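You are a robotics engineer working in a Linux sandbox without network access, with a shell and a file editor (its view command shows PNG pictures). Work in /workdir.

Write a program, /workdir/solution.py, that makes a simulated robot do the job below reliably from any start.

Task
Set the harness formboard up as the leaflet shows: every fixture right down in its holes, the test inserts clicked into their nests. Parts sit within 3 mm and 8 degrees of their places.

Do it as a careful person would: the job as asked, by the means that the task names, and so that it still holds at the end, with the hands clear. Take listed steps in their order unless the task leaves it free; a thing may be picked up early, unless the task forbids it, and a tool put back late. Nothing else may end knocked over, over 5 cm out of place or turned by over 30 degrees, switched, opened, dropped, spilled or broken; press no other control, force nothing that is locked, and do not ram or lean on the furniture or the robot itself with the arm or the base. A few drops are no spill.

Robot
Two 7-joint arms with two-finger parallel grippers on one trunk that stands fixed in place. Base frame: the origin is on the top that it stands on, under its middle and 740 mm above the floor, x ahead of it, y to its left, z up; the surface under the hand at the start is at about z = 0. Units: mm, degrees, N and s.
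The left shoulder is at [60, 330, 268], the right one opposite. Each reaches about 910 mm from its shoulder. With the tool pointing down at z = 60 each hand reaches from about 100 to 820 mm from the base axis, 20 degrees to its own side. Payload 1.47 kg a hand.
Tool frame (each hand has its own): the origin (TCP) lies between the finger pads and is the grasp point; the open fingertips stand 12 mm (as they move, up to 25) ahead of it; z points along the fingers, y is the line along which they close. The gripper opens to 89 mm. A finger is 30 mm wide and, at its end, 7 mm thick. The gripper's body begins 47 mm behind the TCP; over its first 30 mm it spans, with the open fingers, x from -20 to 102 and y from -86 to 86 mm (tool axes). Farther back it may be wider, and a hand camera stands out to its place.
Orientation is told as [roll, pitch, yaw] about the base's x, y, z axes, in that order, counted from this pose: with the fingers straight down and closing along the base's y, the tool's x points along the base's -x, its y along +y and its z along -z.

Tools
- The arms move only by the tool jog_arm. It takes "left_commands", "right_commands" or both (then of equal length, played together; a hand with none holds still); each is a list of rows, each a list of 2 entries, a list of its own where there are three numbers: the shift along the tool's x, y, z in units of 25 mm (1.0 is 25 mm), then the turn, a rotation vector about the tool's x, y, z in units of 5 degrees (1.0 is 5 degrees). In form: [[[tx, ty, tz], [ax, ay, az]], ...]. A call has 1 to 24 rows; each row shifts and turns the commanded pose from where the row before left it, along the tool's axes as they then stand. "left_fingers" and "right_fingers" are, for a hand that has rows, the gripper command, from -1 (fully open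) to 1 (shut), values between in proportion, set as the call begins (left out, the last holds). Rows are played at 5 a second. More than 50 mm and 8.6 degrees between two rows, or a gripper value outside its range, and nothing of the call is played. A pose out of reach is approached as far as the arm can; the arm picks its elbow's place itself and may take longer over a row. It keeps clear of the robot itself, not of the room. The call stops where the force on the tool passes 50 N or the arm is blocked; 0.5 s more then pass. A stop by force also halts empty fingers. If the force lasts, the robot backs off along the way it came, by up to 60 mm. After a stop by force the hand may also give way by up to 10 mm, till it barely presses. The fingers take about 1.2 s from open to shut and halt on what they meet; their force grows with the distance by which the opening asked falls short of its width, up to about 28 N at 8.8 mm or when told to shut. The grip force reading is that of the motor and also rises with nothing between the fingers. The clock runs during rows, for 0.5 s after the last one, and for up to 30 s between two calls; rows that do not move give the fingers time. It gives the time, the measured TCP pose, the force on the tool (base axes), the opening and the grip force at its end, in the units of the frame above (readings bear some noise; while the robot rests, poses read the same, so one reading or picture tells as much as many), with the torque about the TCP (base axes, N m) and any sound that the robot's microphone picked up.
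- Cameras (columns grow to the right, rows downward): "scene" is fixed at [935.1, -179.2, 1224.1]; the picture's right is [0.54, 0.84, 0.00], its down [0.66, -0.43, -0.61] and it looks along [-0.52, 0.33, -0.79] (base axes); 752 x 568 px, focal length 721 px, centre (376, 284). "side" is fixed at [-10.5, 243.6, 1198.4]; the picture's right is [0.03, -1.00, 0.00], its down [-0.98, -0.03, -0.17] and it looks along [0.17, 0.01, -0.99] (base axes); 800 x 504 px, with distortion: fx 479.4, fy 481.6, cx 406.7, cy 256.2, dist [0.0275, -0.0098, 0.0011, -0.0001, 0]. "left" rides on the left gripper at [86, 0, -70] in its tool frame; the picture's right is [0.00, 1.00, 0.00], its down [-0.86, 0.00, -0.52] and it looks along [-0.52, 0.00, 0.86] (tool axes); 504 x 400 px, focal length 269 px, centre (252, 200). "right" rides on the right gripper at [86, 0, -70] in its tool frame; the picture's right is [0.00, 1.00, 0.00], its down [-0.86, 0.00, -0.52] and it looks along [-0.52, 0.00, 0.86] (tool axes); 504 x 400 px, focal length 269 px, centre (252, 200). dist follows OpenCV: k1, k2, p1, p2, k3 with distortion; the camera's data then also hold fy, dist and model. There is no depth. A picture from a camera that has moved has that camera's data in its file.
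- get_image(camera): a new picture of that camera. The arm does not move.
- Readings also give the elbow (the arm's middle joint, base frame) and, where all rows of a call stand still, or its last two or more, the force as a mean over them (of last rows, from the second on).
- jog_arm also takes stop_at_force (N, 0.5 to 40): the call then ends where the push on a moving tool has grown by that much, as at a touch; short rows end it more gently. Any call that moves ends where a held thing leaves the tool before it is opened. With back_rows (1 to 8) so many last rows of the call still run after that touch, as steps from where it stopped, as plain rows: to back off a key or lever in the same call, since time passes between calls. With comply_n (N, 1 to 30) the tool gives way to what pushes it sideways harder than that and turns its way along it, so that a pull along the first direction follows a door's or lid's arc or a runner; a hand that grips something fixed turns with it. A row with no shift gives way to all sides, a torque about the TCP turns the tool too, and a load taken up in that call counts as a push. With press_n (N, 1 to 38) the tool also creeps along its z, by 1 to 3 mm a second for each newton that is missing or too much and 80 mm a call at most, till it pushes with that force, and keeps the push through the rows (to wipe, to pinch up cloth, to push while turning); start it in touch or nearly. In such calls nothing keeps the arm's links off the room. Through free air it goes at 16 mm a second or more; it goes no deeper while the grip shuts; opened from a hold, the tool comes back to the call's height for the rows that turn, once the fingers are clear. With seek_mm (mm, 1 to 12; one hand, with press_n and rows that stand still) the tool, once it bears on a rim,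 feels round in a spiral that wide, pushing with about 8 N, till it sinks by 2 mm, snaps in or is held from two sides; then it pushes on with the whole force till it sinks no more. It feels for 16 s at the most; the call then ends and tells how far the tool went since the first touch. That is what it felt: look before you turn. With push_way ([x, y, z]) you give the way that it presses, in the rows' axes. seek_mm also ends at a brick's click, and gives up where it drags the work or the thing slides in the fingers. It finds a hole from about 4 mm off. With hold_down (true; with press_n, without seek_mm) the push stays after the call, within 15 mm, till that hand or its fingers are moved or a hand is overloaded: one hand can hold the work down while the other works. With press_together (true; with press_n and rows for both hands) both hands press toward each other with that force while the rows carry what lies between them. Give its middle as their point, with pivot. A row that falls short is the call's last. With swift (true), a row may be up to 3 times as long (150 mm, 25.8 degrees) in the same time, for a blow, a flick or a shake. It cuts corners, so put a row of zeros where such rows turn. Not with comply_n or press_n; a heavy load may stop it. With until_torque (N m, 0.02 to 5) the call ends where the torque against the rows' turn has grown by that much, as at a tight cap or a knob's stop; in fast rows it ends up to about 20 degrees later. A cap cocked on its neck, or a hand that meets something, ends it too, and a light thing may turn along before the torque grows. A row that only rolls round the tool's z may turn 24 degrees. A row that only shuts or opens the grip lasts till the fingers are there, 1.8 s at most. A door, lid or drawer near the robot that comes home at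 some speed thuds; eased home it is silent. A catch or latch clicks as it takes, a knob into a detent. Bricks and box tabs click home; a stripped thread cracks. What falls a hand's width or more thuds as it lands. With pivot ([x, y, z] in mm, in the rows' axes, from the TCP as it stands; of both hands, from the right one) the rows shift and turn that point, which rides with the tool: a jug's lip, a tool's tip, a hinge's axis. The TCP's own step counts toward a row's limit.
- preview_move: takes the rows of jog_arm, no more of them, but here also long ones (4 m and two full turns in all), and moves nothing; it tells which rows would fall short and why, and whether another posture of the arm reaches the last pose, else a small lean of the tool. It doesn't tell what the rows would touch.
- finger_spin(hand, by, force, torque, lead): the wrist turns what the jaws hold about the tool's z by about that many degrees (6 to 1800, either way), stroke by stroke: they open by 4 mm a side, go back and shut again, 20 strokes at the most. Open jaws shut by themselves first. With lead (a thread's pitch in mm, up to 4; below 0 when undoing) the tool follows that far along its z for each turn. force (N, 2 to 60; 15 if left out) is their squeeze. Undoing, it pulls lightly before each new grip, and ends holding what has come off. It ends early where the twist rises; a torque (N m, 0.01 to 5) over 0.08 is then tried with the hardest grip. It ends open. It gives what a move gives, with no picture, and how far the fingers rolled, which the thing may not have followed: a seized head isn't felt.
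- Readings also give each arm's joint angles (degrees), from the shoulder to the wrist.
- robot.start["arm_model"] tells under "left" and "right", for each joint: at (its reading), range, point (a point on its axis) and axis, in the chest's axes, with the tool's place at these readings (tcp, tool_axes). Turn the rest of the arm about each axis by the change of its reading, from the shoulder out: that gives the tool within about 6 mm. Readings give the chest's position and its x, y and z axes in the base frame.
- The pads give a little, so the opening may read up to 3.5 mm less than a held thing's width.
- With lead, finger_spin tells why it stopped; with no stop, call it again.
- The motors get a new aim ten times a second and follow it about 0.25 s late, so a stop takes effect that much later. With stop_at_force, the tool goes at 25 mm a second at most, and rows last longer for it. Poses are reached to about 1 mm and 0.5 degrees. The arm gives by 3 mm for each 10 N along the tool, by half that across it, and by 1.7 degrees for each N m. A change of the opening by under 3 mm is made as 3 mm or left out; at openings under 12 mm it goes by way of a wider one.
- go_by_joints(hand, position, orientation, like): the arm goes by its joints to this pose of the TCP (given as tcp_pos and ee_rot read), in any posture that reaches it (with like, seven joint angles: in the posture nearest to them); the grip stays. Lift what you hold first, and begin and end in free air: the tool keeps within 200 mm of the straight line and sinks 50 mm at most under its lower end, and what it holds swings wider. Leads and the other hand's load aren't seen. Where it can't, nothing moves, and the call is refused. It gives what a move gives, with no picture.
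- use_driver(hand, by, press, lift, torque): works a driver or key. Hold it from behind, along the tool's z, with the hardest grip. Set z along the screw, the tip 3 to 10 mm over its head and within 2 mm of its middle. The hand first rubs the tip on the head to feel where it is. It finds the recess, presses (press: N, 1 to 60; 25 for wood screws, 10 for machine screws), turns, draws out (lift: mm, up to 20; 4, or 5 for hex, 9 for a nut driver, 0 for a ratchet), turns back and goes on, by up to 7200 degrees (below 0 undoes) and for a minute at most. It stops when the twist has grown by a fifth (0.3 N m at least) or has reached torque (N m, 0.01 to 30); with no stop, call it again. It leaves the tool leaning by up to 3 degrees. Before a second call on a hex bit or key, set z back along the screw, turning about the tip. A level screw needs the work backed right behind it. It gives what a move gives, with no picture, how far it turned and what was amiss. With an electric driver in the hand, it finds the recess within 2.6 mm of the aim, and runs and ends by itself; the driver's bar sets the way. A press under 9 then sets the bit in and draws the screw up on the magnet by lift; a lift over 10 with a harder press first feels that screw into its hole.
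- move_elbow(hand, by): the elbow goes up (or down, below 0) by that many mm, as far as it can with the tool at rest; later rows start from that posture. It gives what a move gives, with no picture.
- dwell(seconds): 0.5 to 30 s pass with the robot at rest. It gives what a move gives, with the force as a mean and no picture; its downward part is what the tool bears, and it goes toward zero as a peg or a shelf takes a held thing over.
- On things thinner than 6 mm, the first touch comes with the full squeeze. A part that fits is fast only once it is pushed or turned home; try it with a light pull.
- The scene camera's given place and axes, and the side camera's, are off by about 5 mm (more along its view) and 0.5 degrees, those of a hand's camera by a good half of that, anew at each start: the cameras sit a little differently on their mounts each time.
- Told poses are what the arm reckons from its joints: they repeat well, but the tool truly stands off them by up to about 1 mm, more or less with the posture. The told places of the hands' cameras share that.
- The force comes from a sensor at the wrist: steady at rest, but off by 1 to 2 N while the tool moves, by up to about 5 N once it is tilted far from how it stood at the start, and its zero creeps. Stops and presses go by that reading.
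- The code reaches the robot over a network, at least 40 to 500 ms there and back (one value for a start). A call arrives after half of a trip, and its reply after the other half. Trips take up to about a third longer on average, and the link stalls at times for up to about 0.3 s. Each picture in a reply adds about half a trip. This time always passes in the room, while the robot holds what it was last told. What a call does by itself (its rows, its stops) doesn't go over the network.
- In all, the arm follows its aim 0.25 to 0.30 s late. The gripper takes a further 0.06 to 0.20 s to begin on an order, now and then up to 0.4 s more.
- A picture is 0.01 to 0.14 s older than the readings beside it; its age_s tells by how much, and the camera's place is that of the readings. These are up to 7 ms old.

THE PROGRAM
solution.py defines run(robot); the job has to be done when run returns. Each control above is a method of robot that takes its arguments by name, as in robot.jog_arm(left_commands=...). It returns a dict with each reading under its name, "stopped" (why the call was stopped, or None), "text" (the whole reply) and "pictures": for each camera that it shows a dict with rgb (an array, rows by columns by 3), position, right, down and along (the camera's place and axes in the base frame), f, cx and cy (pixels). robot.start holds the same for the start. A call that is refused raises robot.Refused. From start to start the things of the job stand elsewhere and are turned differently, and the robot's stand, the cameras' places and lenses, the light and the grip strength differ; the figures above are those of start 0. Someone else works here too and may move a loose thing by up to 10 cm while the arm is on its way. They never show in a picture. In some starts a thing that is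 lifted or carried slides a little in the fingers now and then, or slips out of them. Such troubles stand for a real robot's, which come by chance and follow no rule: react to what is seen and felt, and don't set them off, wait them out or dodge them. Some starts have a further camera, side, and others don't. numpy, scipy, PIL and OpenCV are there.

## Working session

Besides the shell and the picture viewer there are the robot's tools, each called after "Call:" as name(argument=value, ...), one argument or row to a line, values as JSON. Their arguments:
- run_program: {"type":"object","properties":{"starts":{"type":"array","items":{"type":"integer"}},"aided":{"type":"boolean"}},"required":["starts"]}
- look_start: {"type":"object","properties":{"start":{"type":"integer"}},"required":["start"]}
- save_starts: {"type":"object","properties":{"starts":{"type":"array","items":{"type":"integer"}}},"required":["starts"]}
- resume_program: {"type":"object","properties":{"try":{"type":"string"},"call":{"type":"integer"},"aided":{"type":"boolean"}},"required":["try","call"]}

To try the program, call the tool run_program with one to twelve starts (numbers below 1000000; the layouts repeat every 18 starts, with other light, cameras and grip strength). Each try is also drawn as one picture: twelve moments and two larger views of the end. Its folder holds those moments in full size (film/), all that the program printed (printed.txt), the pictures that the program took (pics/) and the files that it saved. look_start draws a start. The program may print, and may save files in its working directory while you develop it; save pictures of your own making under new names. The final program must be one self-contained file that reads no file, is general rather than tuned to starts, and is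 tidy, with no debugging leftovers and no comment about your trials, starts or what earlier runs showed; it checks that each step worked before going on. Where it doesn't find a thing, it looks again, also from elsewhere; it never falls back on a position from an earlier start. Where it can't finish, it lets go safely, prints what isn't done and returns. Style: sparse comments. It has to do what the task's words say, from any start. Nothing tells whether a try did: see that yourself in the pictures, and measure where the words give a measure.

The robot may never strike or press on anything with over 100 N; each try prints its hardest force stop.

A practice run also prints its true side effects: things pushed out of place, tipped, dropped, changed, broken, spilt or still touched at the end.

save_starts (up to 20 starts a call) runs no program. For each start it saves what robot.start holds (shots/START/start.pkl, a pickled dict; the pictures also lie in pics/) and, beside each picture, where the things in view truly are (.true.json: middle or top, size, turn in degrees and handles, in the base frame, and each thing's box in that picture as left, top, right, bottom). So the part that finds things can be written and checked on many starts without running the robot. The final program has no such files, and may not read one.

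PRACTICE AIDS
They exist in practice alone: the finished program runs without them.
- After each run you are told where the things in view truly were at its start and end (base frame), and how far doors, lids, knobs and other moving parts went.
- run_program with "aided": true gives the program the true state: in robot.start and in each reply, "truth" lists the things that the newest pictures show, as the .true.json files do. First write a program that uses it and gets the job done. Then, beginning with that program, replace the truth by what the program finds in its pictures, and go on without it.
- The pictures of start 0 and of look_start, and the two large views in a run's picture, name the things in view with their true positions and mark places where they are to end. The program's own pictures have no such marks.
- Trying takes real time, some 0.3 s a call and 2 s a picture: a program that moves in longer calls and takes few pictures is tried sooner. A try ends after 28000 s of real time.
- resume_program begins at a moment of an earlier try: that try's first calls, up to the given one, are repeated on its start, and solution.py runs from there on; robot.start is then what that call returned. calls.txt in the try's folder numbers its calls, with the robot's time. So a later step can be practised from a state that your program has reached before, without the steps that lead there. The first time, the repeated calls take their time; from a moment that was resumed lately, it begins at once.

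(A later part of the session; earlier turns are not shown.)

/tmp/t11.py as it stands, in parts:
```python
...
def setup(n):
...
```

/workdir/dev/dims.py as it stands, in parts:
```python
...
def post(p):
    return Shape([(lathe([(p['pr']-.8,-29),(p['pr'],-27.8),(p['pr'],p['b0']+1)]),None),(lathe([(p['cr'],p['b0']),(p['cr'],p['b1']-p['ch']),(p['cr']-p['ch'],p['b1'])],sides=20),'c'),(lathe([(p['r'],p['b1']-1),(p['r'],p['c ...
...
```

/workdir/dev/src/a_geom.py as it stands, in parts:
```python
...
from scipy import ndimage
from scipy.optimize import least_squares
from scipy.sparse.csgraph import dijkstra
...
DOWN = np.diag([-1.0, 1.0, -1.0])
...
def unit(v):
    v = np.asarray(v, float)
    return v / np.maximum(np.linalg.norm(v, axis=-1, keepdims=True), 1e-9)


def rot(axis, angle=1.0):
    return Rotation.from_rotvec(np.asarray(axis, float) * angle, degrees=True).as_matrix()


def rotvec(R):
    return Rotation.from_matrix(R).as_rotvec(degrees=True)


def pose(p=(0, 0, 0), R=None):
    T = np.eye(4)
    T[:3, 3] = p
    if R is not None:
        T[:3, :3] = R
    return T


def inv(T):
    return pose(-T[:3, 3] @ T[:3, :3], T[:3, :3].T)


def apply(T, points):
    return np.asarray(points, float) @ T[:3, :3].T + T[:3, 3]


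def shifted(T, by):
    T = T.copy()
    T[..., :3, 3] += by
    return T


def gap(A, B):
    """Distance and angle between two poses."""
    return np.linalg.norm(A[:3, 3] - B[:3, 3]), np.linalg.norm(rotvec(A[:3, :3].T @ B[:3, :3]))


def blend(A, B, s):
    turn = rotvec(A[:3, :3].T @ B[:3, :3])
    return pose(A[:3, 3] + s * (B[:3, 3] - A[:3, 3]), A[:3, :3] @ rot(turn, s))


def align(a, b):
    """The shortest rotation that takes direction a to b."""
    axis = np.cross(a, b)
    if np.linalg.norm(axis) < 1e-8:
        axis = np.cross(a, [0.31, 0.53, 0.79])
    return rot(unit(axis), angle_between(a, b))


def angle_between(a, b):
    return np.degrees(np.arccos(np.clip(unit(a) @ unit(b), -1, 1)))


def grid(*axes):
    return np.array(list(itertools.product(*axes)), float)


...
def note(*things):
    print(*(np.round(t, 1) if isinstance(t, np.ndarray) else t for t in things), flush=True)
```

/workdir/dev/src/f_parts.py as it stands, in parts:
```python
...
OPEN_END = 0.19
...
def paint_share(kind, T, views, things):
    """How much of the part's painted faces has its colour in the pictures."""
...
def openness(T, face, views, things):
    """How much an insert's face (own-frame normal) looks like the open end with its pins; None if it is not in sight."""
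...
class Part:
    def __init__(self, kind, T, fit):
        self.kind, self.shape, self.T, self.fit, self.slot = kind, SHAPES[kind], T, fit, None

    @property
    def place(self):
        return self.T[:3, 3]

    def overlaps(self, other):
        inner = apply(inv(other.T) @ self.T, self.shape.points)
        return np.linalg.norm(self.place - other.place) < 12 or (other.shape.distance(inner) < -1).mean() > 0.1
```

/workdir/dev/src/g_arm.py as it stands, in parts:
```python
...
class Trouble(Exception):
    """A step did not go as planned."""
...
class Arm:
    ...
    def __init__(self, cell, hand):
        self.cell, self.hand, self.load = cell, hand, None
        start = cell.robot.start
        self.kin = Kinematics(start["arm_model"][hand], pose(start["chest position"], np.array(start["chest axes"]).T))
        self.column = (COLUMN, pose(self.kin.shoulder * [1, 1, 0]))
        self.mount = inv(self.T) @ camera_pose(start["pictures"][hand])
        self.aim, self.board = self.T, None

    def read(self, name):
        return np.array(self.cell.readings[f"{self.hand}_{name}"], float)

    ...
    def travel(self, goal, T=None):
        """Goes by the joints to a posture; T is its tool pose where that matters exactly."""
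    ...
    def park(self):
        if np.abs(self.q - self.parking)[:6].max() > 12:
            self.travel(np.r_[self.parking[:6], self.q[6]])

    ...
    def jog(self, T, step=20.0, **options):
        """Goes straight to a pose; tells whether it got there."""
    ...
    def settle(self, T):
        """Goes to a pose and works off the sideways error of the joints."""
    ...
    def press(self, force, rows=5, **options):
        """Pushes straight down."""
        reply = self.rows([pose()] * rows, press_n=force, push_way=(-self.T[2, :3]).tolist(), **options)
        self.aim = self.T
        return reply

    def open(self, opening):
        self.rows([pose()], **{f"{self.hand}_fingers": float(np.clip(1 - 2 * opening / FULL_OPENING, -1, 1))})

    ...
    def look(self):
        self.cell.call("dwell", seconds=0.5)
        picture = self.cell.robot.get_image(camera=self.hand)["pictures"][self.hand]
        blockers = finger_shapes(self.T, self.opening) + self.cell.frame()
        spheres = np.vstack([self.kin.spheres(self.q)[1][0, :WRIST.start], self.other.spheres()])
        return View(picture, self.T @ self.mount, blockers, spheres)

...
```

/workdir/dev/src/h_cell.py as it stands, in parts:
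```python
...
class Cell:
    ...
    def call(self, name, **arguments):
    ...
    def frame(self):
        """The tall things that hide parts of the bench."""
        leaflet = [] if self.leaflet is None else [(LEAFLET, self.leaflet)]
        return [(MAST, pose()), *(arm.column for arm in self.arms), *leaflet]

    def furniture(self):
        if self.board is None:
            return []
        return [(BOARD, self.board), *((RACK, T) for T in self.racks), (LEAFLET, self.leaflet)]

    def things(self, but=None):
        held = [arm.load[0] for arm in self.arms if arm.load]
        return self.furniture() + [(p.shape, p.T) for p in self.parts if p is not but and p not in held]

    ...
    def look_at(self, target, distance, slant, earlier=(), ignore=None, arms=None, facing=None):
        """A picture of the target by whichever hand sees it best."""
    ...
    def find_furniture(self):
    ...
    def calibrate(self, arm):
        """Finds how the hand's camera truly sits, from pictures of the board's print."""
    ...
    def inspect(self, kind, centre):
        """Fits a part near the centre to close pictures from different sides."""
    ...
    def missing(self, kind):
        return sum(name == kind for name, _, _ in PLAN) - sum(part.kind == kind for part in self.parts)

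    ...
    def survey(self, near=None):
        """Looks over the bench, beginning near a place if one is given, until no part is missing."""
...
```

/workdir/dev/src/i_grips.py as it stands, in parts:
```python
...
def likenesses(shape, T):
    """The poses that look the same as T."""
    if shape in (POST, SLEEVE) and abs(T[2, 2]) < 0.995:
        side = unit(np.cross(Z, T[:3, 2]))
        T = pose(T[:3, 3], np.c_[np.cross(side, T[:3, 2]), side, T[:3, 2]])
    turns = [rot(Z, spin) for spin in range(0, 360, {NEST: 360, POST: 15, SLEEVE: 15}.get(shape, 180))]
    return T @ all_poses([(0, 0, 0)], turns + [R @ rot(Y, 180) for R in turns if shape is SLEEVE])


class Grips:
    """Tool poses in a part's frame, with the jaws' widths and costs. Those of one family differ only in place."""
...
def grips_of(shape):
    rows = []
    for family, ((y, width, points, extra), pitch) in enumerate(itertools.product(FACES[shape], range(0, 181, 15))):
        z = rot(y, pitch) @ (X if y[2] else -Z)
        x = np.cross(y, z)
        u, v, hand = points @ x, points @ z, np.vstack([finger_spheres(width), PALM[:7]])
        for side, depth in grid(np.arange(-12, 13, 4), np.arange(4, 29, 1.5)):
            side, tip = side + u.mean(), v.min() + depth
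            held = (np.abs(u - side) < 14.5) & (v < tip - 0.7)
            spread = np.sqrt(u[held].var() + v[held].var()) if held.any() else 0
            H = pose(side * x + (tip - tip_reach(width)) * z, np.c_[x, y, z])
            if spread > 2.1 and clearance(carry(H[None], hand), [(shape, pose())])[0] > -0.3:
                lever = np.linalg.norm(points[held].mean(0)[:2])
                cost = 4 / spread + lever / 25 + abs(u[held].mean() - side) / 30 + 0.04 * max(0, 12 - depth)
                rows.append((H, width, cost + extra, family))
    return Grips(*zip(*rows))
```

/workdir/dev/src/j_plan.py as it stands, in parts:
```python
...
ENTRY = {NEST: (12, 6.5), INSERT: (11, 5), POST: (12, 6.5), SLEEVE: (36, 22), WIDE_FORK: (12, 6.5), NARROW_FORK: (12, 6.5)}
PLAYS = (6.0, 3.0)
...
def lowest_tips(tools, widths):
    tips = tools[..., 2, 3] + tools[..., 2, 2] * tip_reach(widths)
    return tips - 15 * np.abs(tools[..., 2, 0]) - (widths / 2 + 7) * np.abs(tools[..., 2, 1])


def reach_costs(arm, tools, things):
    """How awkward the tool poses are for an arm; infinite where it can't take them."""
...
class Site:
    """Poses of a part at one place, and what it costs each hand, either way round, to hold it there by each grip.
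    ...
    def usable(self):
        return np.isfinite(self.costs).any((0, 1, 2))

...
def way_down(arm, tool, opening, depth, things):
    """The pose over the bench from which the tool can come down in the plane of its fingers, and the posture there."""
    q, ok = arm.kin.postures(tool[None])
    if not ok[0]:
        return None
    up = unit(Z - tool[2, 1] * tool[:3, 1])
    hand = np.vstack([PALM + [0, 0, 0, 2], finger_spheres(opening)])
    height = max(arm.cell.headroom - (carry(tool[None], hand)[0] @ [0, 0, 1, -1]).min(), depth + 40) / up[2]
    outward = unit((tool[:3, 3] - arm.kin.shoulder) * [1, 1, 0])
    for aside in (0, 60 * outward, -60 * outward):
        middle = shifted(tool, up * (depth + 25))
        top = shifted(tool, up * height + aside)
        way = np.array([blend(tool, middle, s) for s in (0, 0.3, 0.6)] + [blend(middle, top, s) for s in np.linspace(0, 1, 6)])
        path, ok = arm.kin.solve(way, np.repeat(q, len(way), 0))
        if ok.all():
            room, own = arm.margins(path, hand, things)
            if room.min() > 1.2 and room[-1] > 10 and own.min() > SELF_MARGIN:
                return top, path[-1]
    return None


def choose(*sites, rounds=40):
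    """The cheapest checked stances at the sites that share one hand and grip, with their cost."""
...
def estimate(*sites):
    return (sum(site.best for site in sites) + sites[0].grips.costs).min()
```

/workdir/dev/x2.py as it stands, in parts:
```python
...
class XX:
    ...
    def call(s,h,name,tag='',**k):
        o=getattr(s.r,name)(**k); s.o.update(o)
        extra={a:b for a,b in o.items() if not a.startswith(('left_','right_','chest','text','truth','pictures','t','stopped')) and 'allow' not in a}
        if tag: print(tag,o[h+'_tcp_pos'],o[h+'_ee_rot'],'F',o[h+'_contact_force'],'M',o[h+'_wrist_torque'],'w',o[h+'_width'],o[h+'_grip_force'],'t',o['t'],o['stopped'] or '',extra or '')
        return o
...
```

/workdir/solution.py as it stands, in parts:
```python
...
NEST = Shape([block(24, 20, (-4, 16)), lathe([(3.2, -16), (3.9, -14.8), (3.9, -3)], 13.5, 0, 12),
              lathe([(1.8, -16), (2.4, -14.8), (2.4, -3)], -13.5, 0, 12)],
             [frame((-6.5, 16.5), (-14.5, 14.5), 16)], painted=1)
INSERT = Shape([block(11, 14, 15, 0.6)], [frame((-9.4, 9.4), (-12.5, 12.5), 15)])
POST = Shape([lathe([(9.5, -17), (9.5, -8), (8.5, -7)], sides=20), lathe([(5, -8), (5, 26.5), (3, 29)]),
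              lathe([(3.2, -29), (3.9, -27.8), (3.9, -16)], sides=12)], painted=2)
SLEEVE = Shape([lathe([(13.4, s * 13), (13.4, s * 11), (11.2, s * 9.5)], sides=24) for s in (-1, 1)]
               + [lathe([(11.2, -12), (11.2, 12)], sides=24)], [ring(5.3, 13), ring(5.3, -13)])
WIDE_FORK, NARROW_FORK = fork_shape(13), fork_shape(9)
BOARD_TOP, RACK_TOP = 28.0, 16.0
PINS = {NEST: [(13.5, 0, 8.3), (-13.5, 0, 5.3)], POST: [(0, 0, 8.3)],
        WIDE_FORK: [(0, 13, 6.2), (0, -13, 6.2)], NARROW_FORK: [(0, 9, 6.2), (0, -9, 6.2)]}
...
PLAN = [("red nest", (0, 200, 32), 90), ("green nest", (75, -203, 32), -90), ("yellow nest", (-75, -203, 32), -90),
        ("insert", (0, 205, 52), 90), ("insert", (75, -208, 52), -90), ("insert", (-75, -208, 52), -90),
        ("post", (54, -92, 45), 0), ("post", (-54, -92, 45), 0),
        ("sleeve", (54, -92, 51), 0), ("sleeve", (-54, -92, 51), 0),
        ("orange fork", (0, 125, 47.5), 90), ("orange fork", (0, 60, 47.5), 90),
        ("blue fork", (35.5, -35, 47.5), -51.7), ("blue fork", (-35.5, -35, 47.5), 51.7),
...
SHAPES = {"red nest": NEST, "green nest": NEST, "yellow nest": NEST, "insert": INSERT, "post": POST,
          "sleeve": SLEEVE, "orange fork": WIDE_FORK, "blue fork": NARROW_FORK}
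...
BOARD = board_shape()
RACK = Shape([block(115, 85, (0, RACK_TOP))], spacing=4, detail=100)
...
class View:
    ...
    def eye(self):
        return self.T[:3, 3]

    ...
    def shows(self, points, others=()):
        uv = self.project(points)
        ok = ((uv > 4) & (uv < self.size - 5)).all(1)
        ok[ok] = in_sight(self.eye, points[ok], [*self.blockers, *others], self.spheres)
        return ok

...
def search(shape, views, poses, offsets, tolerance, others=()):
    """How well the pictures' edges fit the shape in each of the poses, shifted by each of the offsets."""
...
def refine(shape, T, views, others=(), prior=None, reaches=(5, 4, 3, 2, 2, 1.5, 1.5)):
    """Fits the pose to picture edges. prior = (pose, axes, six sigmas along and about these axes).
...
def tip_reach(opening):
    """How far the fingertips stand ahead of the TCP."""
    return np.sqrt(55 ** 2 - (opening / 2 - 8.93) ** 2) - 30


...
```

```bash
cd /workdir && python - <<'E'
p='/workdir/dev/src/i_grips.py'; s=open(p).read()
s=s.replace('''    if shape in (POST, SLEEVE) and abs(T[2, 2]) < 0.995:
        side = unit(np.cross(Z, T[:3, 2]))
        T = pose(T[:3, 3], np.c_[np.cross(side, T[:3, 2]), side, T[:3, 2]])
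    turns = [rot(Z, spin) for spin in range(0, 360, {NEST: 360, POST: 15, SLEEVE: 15}.get(shape, 180))]
''','''    step = {NEST: 360, POST: 15, SLEEVE: 15}.get(shape, 180)
    if step == 15 and abs(T[2, 2]) < 0.98:
        side, step = unit(np.cross(Z, T[:3, 2])), 180
        T = pose(T[:3, 3], np.c_[np.cross(side, T[:3, 2]), side, T[:3, 2]])
    turns = [rot(Z, spin) for spin in range(0, 360, step)]
''')
s=s.replace("for side, depth in grid(np.arange(-12, 13, 4), np.arange(4, 29, 1.5)):","for side, depth in grid(np.arange(-12, 13, 2 if width != 10 and np.ptp(v) < 32 else 4), np.arange(4, 29, 1.25)):")
open(p,'w').write(s)
p='/workdir/dev/src/j_plan.py'; s=open(p).read()
s=s.replace("    for aside in (0, 60 * outward, -60 * outward):","    for aside in (0, -100 * tool[:3, 2] * [1, 1, 0], 60 * outward, -60 * outward):")
s+='''

def free_spots(cell, part, ground):
    """Roomy places on the table, or on a rack too where `ground` is None, well apart and best first."""
    points = grid(np.arange(130, 641, 15), cell.board[1, 3] + np.arange(-555, 556, 15), [0])
    room, things = np.full(len(points), 110.0), cell.things(part) + cell.frame()
    for shape, T in things:
        inside = (shape.high - np.abs(apply(inv(T), points)))[:, :2].min(1)
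        on_top = (inside > 35) & (shape is RACK and ground is None)
        points[on_top, 2] = RACK_TOP
        distance = shape.distance(apply(inv(T), points * [1, 1, 0] + 14 * Z)) + 25 * (shape in (RACK, BOARD))
        room = np.where(on_top, room, np.minimum(room, distance))
    radii = np.array([np.linalg.norm((points - arm.kin.shoulder)[:, :2], axis=1) for arm in cell.arms])
    score = np.where(room > 65, room - np.abs(radii - 470).min(0) / 6 - np.abs(points[:, 1] - cell.board[1, 3]) / 20, -np.inf)
    spots = []
    while len(spots) < 5 and np.isfinite(score.max()):
        spots.append(points[score.argmax()])
        score[np.linalg.norm(points - spots[-1], axis=1) < 170] = -np.inf
    return spots


# The sides that may be up when a part is put down on the way, with a cost for the risk that it topples.
STATIONS = {NEST: [(Z, 0.5), (Y, 0), (-Y, 0)], INSERT: [(Z, 0), (X, 0), (Y, 0)], POST: [(Z, 1), (X, 1)], SLEEVE: [(Z, 0)],
            WIDE_FORK: [(X, 0), (Z, 1)], NARROW_FORK: [(X, 0), (Z, 1)]}


def station_sites(cell, part, source, seat):
    """Places to put a part down, cheapest first with the further move to its seat, as (cost, poses)."""
    shape, things, options = part.shape, cell.things(part), []
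    for up, risk in STATIONS[shape]:
        R = align(up, Z)
        for spot in free_spots(cell, part, 0 if up is Z and shape in PINS else None):
            place = spot - Z * ((shape.vertices @ R[2]).min() - 0.3)
            yaws = [0] if up is Z and shape in (POST, SLEEVE) else range(0, 180 if up is Z and shape is not NEST else 360, 30)
            poses = np.array([likenesses(shape, pose(place, rot(Z, yaw) @ R)) for yaw in yaws])
            legs = []
            for end in (source, seat):
                costs = Site(cell, shape, np.vstack(poses), things, end.grips, end.usable, plays=PLAYS[:1]).costs
                costs = costs.reshape(2, 2, *poses.shape[:2], -1).min(3) + (end.best + end.grips.costs)[:, :, None]
                legs.append(costs.min((0, 1, 3)))
                if np.isinf(legs[0]).all():
                    break
            else:
                options += zip(legs[0] + np.minimum(legs[1], 14 - 2 * up[2]) + risk, poses)
    return sorted((option for option in options if np.isfinite(option[0])), key=lambda option: option[0])
'''
open(p,'w').write(s)
E
cat > dev/src/k_job.py <<'E'


# ---------------------------------------------------------------- the job

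def held_prior(T, tool, slide, swing):
    """Between the pads a part can only slide and swing in their plane."""
    return T, tool[:3, :3], (slide, 0.6, slide, 0.8, swing, 0.8)


def nearest_likeness(shape, T, goal):
    """The pose that looks like the goal and is least turned from T."""
    if shape in (POST, SLEEVE):
        axis = goal[:3, 2] * (-1 if shape is SLEEVE and goal[:3, 2] @ T[:3, 2] < 0 else 1)
        return pose(goal[:3, 3], align(T[:3, 2], axis) @ T[:3, :3])
    return min(likenesses(shape, goal), key=lambda U: gap(T, U)[1])


class Job(Cell):
    """Takes the parts to their seats, one by one."""

    def seat(self, slot):
        _, place, turn = PLAN[slot]
        return self.board @ pose(place, rot(Z, turn))

    def open_slots(self, kind):
        """A kind's empty seats; an insert's needs its nest and a sleeve's its post."""
        filled = {part.slot for part in self.parts}
        under = {"insert": 3, "sleeve": 2}.get(kind)
        return [slot for slot, (name, _, _) in enumerate(PLAN)
                if name == kind and slot not in filled and (not under or slot - under in filled)]

    def source_site(self, part, without=None):
        return Site(self, part.shape, likenesses(part.shape, part.T), self.things(part, without))

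    def seat_site(self, part, slot, grips=None, without=None):
        poses = likenesses(part.shape, self.seat(slot))
        return Site(self, part.shape, poses, self.things(part, without), grips, entry=ENTRY[part.shape], plays=PLAYS[1:])

    def advance(self, kind):
        """Makes the next move for a kind: a part to its seat, or else to a better place, or another out of the way."""
        if self.missing(kind) > 0:
            self.survey()
        slots = self.open_slots(kind)
        parts = [part for part in self.parts if part.kind == kind and part.slot is None]
        if not parts:
            raise Trouble(f"no loose {kind} was found")
        sources, seats = [self.source_site(part) for part in parts], [self.seat_site(parts[0], slot) for slot in slots]
        costs = np.array([[min(estimate(source, seat), 12) + part.failures for seat in seats] for part, source in zip(parts, sources)])
        i, j = min(zip(*linear_sum_assignment(costs)), key=lambda pair: costs[pair])
        part, source, slot = parts[i], sources[i], slots[j]
        seat = self.seat_site(part, slot)
        cost, stances = choose(source, seat)
        note("plan", kind, part.place, "slot", slot, "cost", round(cost, 1))
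        if stances and (cost < 4 or not part.mishandled):
            self.pick(part, stances[0])
            return self.put_in(stances[0].arm, slot)
        if not self.move_aside(part, source, seat):
            self.make_room(part, slot, choose(seat)[1] is None)

    def move_aside(self, part, source, seat):
        """Puts a part down where it can be taken better; tells whether there was such a place."""
        if not seat.usable.any() or not source.usable.any():
            return False
        for cost, poses in station_sites(self, part, source, seat)[:6]:
            stances = choose(source, Site(self, part.shape, poses, self.things(part), use=source.usable))[1]
            if stances:
                note("station", poses[0][:3, 3], poses[0][2, :3], round(cost, 1))
                self.pick(part, stances[0])
                self.put_down(stances[0].arm, poses)
                return True
        return False

    def make_room(self, part, slot, at_seat):
        """Moves a loose part that stands in the way of another."""
        spot = self.seat(slot)[:3, 3] if at_seat else part.place
        near = [p for p in self.parts if p is not part and p.slot is None and np.linalg.norm(p.place - spot) < 150]
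        for other in sorted(near, key=lambda p: np.linalg.norm(p.place - spot)):
            source = self.source_site(other)
            if self.move_aside(other, source, source):
                return
        part.failures += 5
        raise Trouble(f"no way was found to move the {part.kind}")

    def lose(self, part):
        self.parts.remove(part)
        self.lost = part.place

    def pick(self, part, stance):
        arm, shape, opening = stance.arm, part.shape, stance.width + 2 * stance.play
        part.failures += 1
        arm.other.park()
        arm.open(opening)
        arm.travel(stance.posture, stance.top)
        view, things = arm.look(), self.things(part)
        view.slack = 0.3
        seen, fit = refine(shape, stance.part, [view], things, (stance.part, np.eye(3), (1.5, 1.5, 0.3, 0.5, 0.5, 2)))
        paint = paint_share(part.kind, seen, [view], things)
        note("pick", part.kind, arm.hand, stance.width, "tilt", round(angle_between(stance.tool[:3, 2], -Z)), "seen", seen[:3, 3] - stance.part[:3, 3], round(gap(seen, stance.part)[1], 1), round(fit, 2), round(paint, 2))
        hidden = view.shows(apply(seen, shape.points), things).mean() < 0.4
        if not hidden and (fit < 0.3 or gap(seen, stance.part)[0] > 3.5):
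            self.lose(part)
            raise Trouble(f"the {part.kind} is no longer where it was")
        seen = stance.part if hidden else seen
        tool = seen @ inv(stance.part) @ stance.tool
        up = unit(Z - tool[2, 1] * tool[:3, 1])
        self.views = []
        down = arm.jog(shifted(tool, up * 25), 5, stop_at_force=8) and arm.settle(shifted(tool, up * 12))
        down = down and (arm.jog(shifted(arm.aim, -up * 12), 3, stop_at_force=5) or gap(arm.T, tool)[0] < 2.5)
        if down:
            arm.open(0)
        note("  grasp", down, arm.T[:3, 3] - tool[:3, 3], arm.opening)
        if not down or not -3.5 < arm.opening - stance.width < 1.5:
            arm.open(opening)
            self.lose(part)
            raise Trouble(f"the {part.kind} was not gripped")
        G, closing = inv(arm.T) @ seen, stance.part[:3, :3].T @ stance.tool[:3, 1]
        arm.load, arm.width = (part, pose(G[:3, 3] * [1, 0, 1], align(G[:3, :3] @ closing, Y) @ G[:3, :3])), stance.width
        if not arm.rise() or not arm.holding:
            raise Trouble(f"the {part.kind} did not come up")

    def held_grip(self, arm):
        return Grips([inv(arm.load[1])], [arm.width], [0.0], [0])

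    def carry_to(self, arm, site):
        """Brings the held part over a site; returns the stance there."""
        site.costs[1 - self.arms.index(arm)] = site.costs[:, 1] = np.inf
        stances = choose(site)[1]
        if not stances:
            raise Trouble(f"the {arm.load[0].kind} can't be put there as it is held")
        arm.travel(stances[0].posture, stances[0].top)
        if not arm.holding:
            raise Trouble(f"the {arm.load[0].kind} slipped out")
        return stances[0]

    def look_at_board(self, arm, part):
        """A picture, and the motion from the board as it is known to the board as that picture shows it."""
        view, known = arm.look(), arm.board
        view.slack = 0.01
        things = [(p.shape, arm.T @ arm.load[1] if arm.load and p is arm.load[0] else p.T) for p in self.parts]
        local, fit = refine(BOARD, known, [view], things, (known, np.eye(3), (0.8, 0.8, 0.5, 0.05, 0.05, 0.15)), (4, 3, 2, 1.5, 1.5))
        correction = (local if fit > 0.4 else known) @ inv(self.board)
        note("  board", apply(correction, part.place) - apply(known @ inv(self.board), part.place), round(fit, 2))
        return view, correction

    def look_at_load(self, arm, view):
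        """Finds how the part sits between the pads; it may have slid or swung."""
        part, G = arm.load
        tool, things = arm.T, self.things()
        T, fit = refine(part.shape, tool @ G, [view], things, held_prior(tool @ G, tool, 0.5, 2))
        poses = np.array([tool @ pose([x, 0, z], rot(Y, a)) @ G
                          for x, z, a in grid(range(-12, 13, 2), range(-12, 17, 2), range(-36, 37, 6))])
        for k in np.argsort(-search(part.shape, [view], poses, np.zeros((1, 3)), 1.2, things)[:, 0])[:3]:
            U, other = refine(part.shape, poses[k], [view], things, held_prior(poses[k], tool, 3, 8))
            if other > fit + 0.1:
                T, fit = U, other - 0.1
        new = inv(tool) @ T
        note("  load", new[:3, 3] - G[:3, 3], rotvec(new[:3, :3] @ G[:3, :3].T), round(fit, 2))
        if fit < 0.25:
            raise Trouble(f"the {part.kind} can't be made out in the hand")
        arm.load = part, new

    def put_in(self, arm, slot):
        part = arm.load[0]
        shape, (entry, highest) = part.shape, ENTRY[part.shape]
        self.heard, stance = [], None
        for attempt in range(4):
            if stance is None:
                stance = self.carry_to(arm, self.seat_site(part, slot, self.held_grip(arm)))
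            goal = nearest_likeness(shape, stance.part, self.seat(slot))
            part.T = goal
            if not arm.jog(shifted(arm.board @ inv(self.board) @ goal, Z * (entry + 10)) @ inv(arm.load[1]), 5, stop_at_force=6):
                raise Trouble(f"the {part.kind} met something over its seat")
            view, correction = self.look_at_board(arm, part)
            before = arm.load[1]
            self.look_at_load(arm, view)
            if gap(before, arm.load[1])[0] > 2.5 or gap(before, arm.load[1])[1] > 5:
                arm.rise()
                stance = None
                continue
            goal = nearest_likeness(shape, arm.T @ arm.load[1], correction @ goal)
            if self.lower_in(arm, goal, entry, highest):
                break
            arm.jog(shifted(arm.aim, Z * (entry + 8)), 4, stop_at_force=20)
            if not arm.holding:
                raise Trouble(f"the {part.kind} slipped out")
        else:
            raise Trouble(f"the {part.kind} did not go in")
        self.let_go(arm, stance.play)
        self.confirm(arm, part, slot)

    def lower_in(self, arm, goal, entry, highest):
        """Lowers the held part into its holes; tells whether it is seen to be in them."""
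        part, G = arm.load
        tool, surface = goal @ inv(G), goal[2, 3] + part.shape.low[2] + (entry if part.shape is not SLEEVE else 0)
        rise = np.clip(surface + 1.5 - lowest_tips(tool, arm.width), 2.0 if part.shape is INSERT else 0.5, highest)
        arm.settle(shifted(tool, Z * (entry + 2.5)))
        error = arm.T[:3, 3] - tool[:3, 3]
        arrived = arm.jog(shifted(arm.aim, Z * (rise - error[2])), 1.5, stop_at_force=3.5)
        height = arm.T[2, 3] - tool[2, 3]
        note("  lower", error, arrived, "height", round(height, 1), "rise", round(rise, 1), arm.read("contact_force"))
        if not arrived and height > max(rise + 2, entry - 4):
            reply = arm.press(9, 2, seek_mm=4)
            note("  seek", arm.T[:3, 3] - tool[:3, 3], reply.get("stopped"))
        if not arm.holding:
            raise Trouble(f"the {part.kind} slipped out")
        view, correction = self.look_at_board(arm, part)
        self.look_at_load(arm, view)
        T = arm.T @ arm.load[1]
        off = T[:3, 3] - goal[:3, 3]
        note("  in", off, round(gap(T, nearest_likeness(part.shape, T, goal))[1], 1))
        return off[2] < entry - 3 and np.hypot(*off[:2]) < 3 and gap(T, nearest_likeness(part.shape, T, goal))[1] < 7

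    def let_go(self, arm, play):
        part, G = arm.load
        part.T, arm.load = arm.T @ G, None
        arm.open(arm.width + 2 * play)
        self.call("dwell", seconds=0.5)
        self.views = []
        arm.rise()

    def seating(self, part, slot, views):
        """How high a part stands over its seat, its tilt, and how well the pictures bear that out."""
        goal, things = self.seat(slot), self.things(part)
        fits = [refine(part.shape, T, views, things, (T, np.eye(3), (0.4, 0.4, 3, 2, 2, 1)))
                for T in (shifted(goal, Z * height) for height in (0, 4, 8, 12))]
        T, fit = max(fits, key=lambda found: found[1] - 0.01 * abs(found[0][2, 3] - goal[2, 3]))
        note("  seating", part.kind, T[:3, 3] - goal[:3, 3], round(angle_between(T[:3, 2], Z), 1), round(fit, 2))
        return T[2, 3] - goal[2, 3], angle_between(T[:3, 2], Z), fit

    def confirm(self, arm, part, slot):
        """Checks that the part has dropped home, and clicks an insert in."""
        view, correction = self.look_at_board(arm, part)
        view.T = inv(correction) @ view.T
        height, tilt, fit = self.seating(part, slot, [view])
        if part.shape is INSERT or abs(height) > 1.5 or tilt > 4 or fit < 0.4:
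            views = [view]
            for _ in range(1 + (fit < 0.4)):
                views += filter(None, [self.look_at(part.place, 200, 35, views, part)])
            height, tilt, fit = self.seating(part, slot, views)
            if part.shape is INSERT and (openness(self.seat(slot), Z, views, self.things(part)) or 1) < OPEN_END:
                fit = 0
        if not (abs(height - (part.shape is INSERT)) < 2.5 and tilt < 6 and fit > 0.3):
            self.lose(part)
            raise Trouble(f"the {part.kind} is not right down in its seat")
        part.T, part.slot = self.seat(slot), slot
        if part.shape is INSERT and not any("snap" in sound for sound in self.heard):
            self.click(part)

    def click(self, part):
        """Presses an insert home with the shut fingertips across its rim."""
        tools = [pose(apply(part.T, Z * 15), part.T[:3, :3] @ rot(Z, half + yaw) @ DOWN @ rot(X, lean))
                 @ pose([0, -7 * np.sign(lean), -tip_reach(0)])
                 for half, yaw, lean in grid((0, 180), (0, -20, 20), (0, -12, 12, -24, 24, -36, 36))]
        tools, things = np.array(tools), self.things(part)
        bias = (1 + tools[:, 2, 2]) * 15 + np.abs(tools[:, :3, 0] @ part.T[:3, 1])
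        options = [(cost, k, arm) for arm in self.arms for k, cost in
                   enumerate(reach_costs(arm, tools, things) + bias + (np.abs(arm.q - arm.parking)[:6].max() < 12))]
        for cost, k, arm in sorted(options, key=lambda option: option[0]):
            way = np.isfinite(cost) and way_down(arm, tools[k], 0, 0, things)
            if way:
                break
        else:
            raise Trouble("the insert can't be reached to press it")
        arm.other.park()
        arm.open(0)
        arm.travel(way[1], way[0])
        correction = self.look_at_board(arm, part)[1]
        tool = correction @ tools[k]
        arm.jog(shifted(tool, Z * 15), 5, stop_at_force=5)
        arm.settle(shifted(tool, Z * 6))
        arm.jog(shifted(arm.aim, -Z * 10), 1, stop_at_force=3)
        touch = arm.T[2, 3] - tool[2, 3]
        for force in (20, 30, 38):
            if abs(touch) < 3.5 and not any("snap" in sound for sound in self.heard):
                arm.press(force, 8)
                note("  press", force, round(touch, 1), arm.T[:3, 3] - tool[:3, 3], arm.read("contact_force"), self.heard[-1])
        arm.rise()
        part.clicked = any("snap" in sound for sound in self.heard)
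        if not part.clicked:
            raise Trouble("the insert did not click")

    def put_down(self, arm, poses):
        part = arm.load[0]
        stance = self.carry_to(arm, Site(self, part.shape, poses, self.things(part), self.held_grip(arm)))
        arm.jog(shifted(stance.tool, Z * 15), 5, stop_at_force=5)
        self.look_at_load(arm, arm.look())
        tool = stance.part @ inv(arm.load[1])
        arm.jog(shifted(tool, Z * 5), 3, stop_at_force=5)
        arm.jog(shifted(tool, -Z * 2), 0.7, stop_at_force=2)
        note("  down", arm.T[:3, 3] - tool[:3, 3], arm.read("contact_force"))
        self.let_go(arm, stance.play)
        self.parts.remove(part)
        found = self.inspect(part.kind, part.place)
        if found and found.fit > 0.4:
            self.parts.append(found)
        else:
            self.lost = part.place

    def recover(self):
        """Gets the hands empty and clear, and finds what has strayed."""
        for arm in self.arms:
            if arm.load and not arm.holding:
                part, G = arm.load
                part.T, arm.load = arm.T @ G, None
                self.lose(part)
            arm.rise()
            if arm.load:
                part = arm.load[0]
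                T = arm.T @ arm.load[1]
                here = Site(self, part.shape, T[None], [], self.held_grip(arm))
                for _, poses in station_sites(self, part, here, here)[:4]:
                    try:
                        self.put_down(arm, poses)
                        break
                    except Trouble as trouble:
                        print(trouble)
        if self.lost is not None:
            near, self.lost = self.lost, None
            self.survey(near)

    def do(self):
        self.lost = None
        self.find_furniture()
        for arm in self.arms[::-1]:
            self.calibrate(arm)
        self.board = pose(blend(*(arm.board for arm in self.arms), 0.5)[:3, 3] * [1, 1, 0],
                          rot(Z, np.mean([rotvec(arm.board[:3, :3])[2] for arm in self.arms])))
        self.racks = [self.board @ pose([0, y, 0]) for y in (-360, 360)]
        self.survey()
        for kind in SHAPES:
            for _ in range(3 + 4 * len(self.open_slots(kind))):
                try:
                    self.recover()
                    if not self.open_slots(kind):
                        break
                    self.advance(kind)
                except Trouble as trouble:
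                    print("TROUBLE", trouble)
        for arm in self.arms:
            arm.park()
        print("open:", [PLAN[s][0] for kind in SHAPES for s in self.open_slots(kind)], "t", self.readings["t"])
E
cat > dev/src/z_run.py <<'E'


def run(robot):
    Job(robot).do()
E
python - <<'E'
p='/workdir/dev/src/a_geom.py'; s=open(p).read()
s=s.replace("import least_squares","import least_squares, linear_sum_assignment"); open(p,'w').write(s)
p='/workdir/dev/src/f_parts.py'; s=open(p).read()
s=s.replace("self.kind, self.shape, self.T, self.fit, self.slot = kind, SHAPES[kind], T, fit, None","self.kind, self.shape, self.T, self.fit = kind, SHAPES[kind], T, fit\n        self.slot, self.failures, self.mishandled = None, 0, False"); open(p,'w').write(s)
p='/workdir/dev/src/h_cell.py'; s=open(p).read()
s=s.replace('''    def things(self, but=None):
        held = [arm.load[0] for arm in self.arms if arm.load]
        return self.furniture() + [(p.shape, p.T) for p in self.parts if p is not but and p not in held]''','''    def things(self, *but):
        held = [arm.load[0] for arm in self.arms if arm.load]
        return self.furniture() + [(p.shape, p.T) for p in self.parts if p not in but and p not in held]''')
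open(p,'w').write(s)
p='/workdir/dev/src/g_arm.py'; s=open(p).read()
s=s.replace('''    @property
    def other(self):''','''    @property
    def holding(self):
        return self.opening > self.width - 4.5

    @property
    def other(self):''').replace("self.cell, self.hand, self.load = cell, hand, None","self.cell, self.hand, self.load, self.width = cell, hand, None, 0.0")
open(p,'w').write(s)
E
cat > dev/build.sh <<'E'
cd /workdir && cat dev/src/[a-z]_*.py > solution.py && python -c "import solution" && rm -rf __pycache__
E
sh dev/build.sh; cat > /tmp/t13.py <<'E'
__name__='x'; exec(open('/tmp/t11.py').read())
def relay(n,xy,i):
    c=setup(n); c.__class__=Job; part=min(c.parts,key=lambda p:np.linalg.norm(p.place[:2]-xy)); t=time.time()
    so,se=c.source_site(part),c.seat_site(part,i); o=station_sites(c,part,so,se)
    print(n,part.kind,[(round(k,1),p[0][:3,3].round().tolist(),p[0][2,:3].round().tolist()) for k,p in o[:3]],round(time.time()-t))
relay(16,(474,326),12); relay(2,(259,-392),3); relay(1,(378,361),12); relay(13,(154,161),6)
E
python /tmp/t13.py
```

```text
16 blue fork [(np.float64(6.3), [520.0, 581.0, 8.0], [1.0, 0.0, 0.0]), (np.float64(6.3), [520.0, 581.0, 8.0], [1.0, 0.0, 0.0]), (np.float64(6.3), [520.0, 581.0, 8.0], [1.0, 0.0, 0.0])] 3
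2 insert [(np.float64(3.9), [535.0, -290.0, 11.0], [1.0, 0.0, 0.0]), (np.float64(3.9), [535.0, -290.0, 11.0], [1.0, 0.0, 0.0]), (np.float64(3.9), [535.0, -290.0, 11.0], [1.0, 0.0, 0.0])] 5
1 blue fork [] 0
13 post [(np.float64(5.8), [250.0, 130.0, 26.0], [-1.0, 0.0, 0.0]), (np.float64(5.8), [250.0, 130.0, 26.0], [-1.0, 0.0, 0.0]), (np.float64(5.8), [250.0, 130.0, 26.0], [-1.0, 0.0, 0.0])] 5
```

```bash
cd /workdir && wc -l dev/src/*.py
```

```text
   88 dev/src/a_geom.py
  176 dev/src/b_models.py
  190 dev/src/c_vision.py
  120 dev/src/d_kin.py
   72 dev/src/e_find.py
  161 dev/src/f_parts.py
  244 dev/src/g_arm.py
  182 dev/src/h_cell.py
   56 dev/src/i_grips.py
  185 dev/src/j_plan.py
  341 dev/src/k_job.py
    4 dev/src/z_run.py
 1819 total
```

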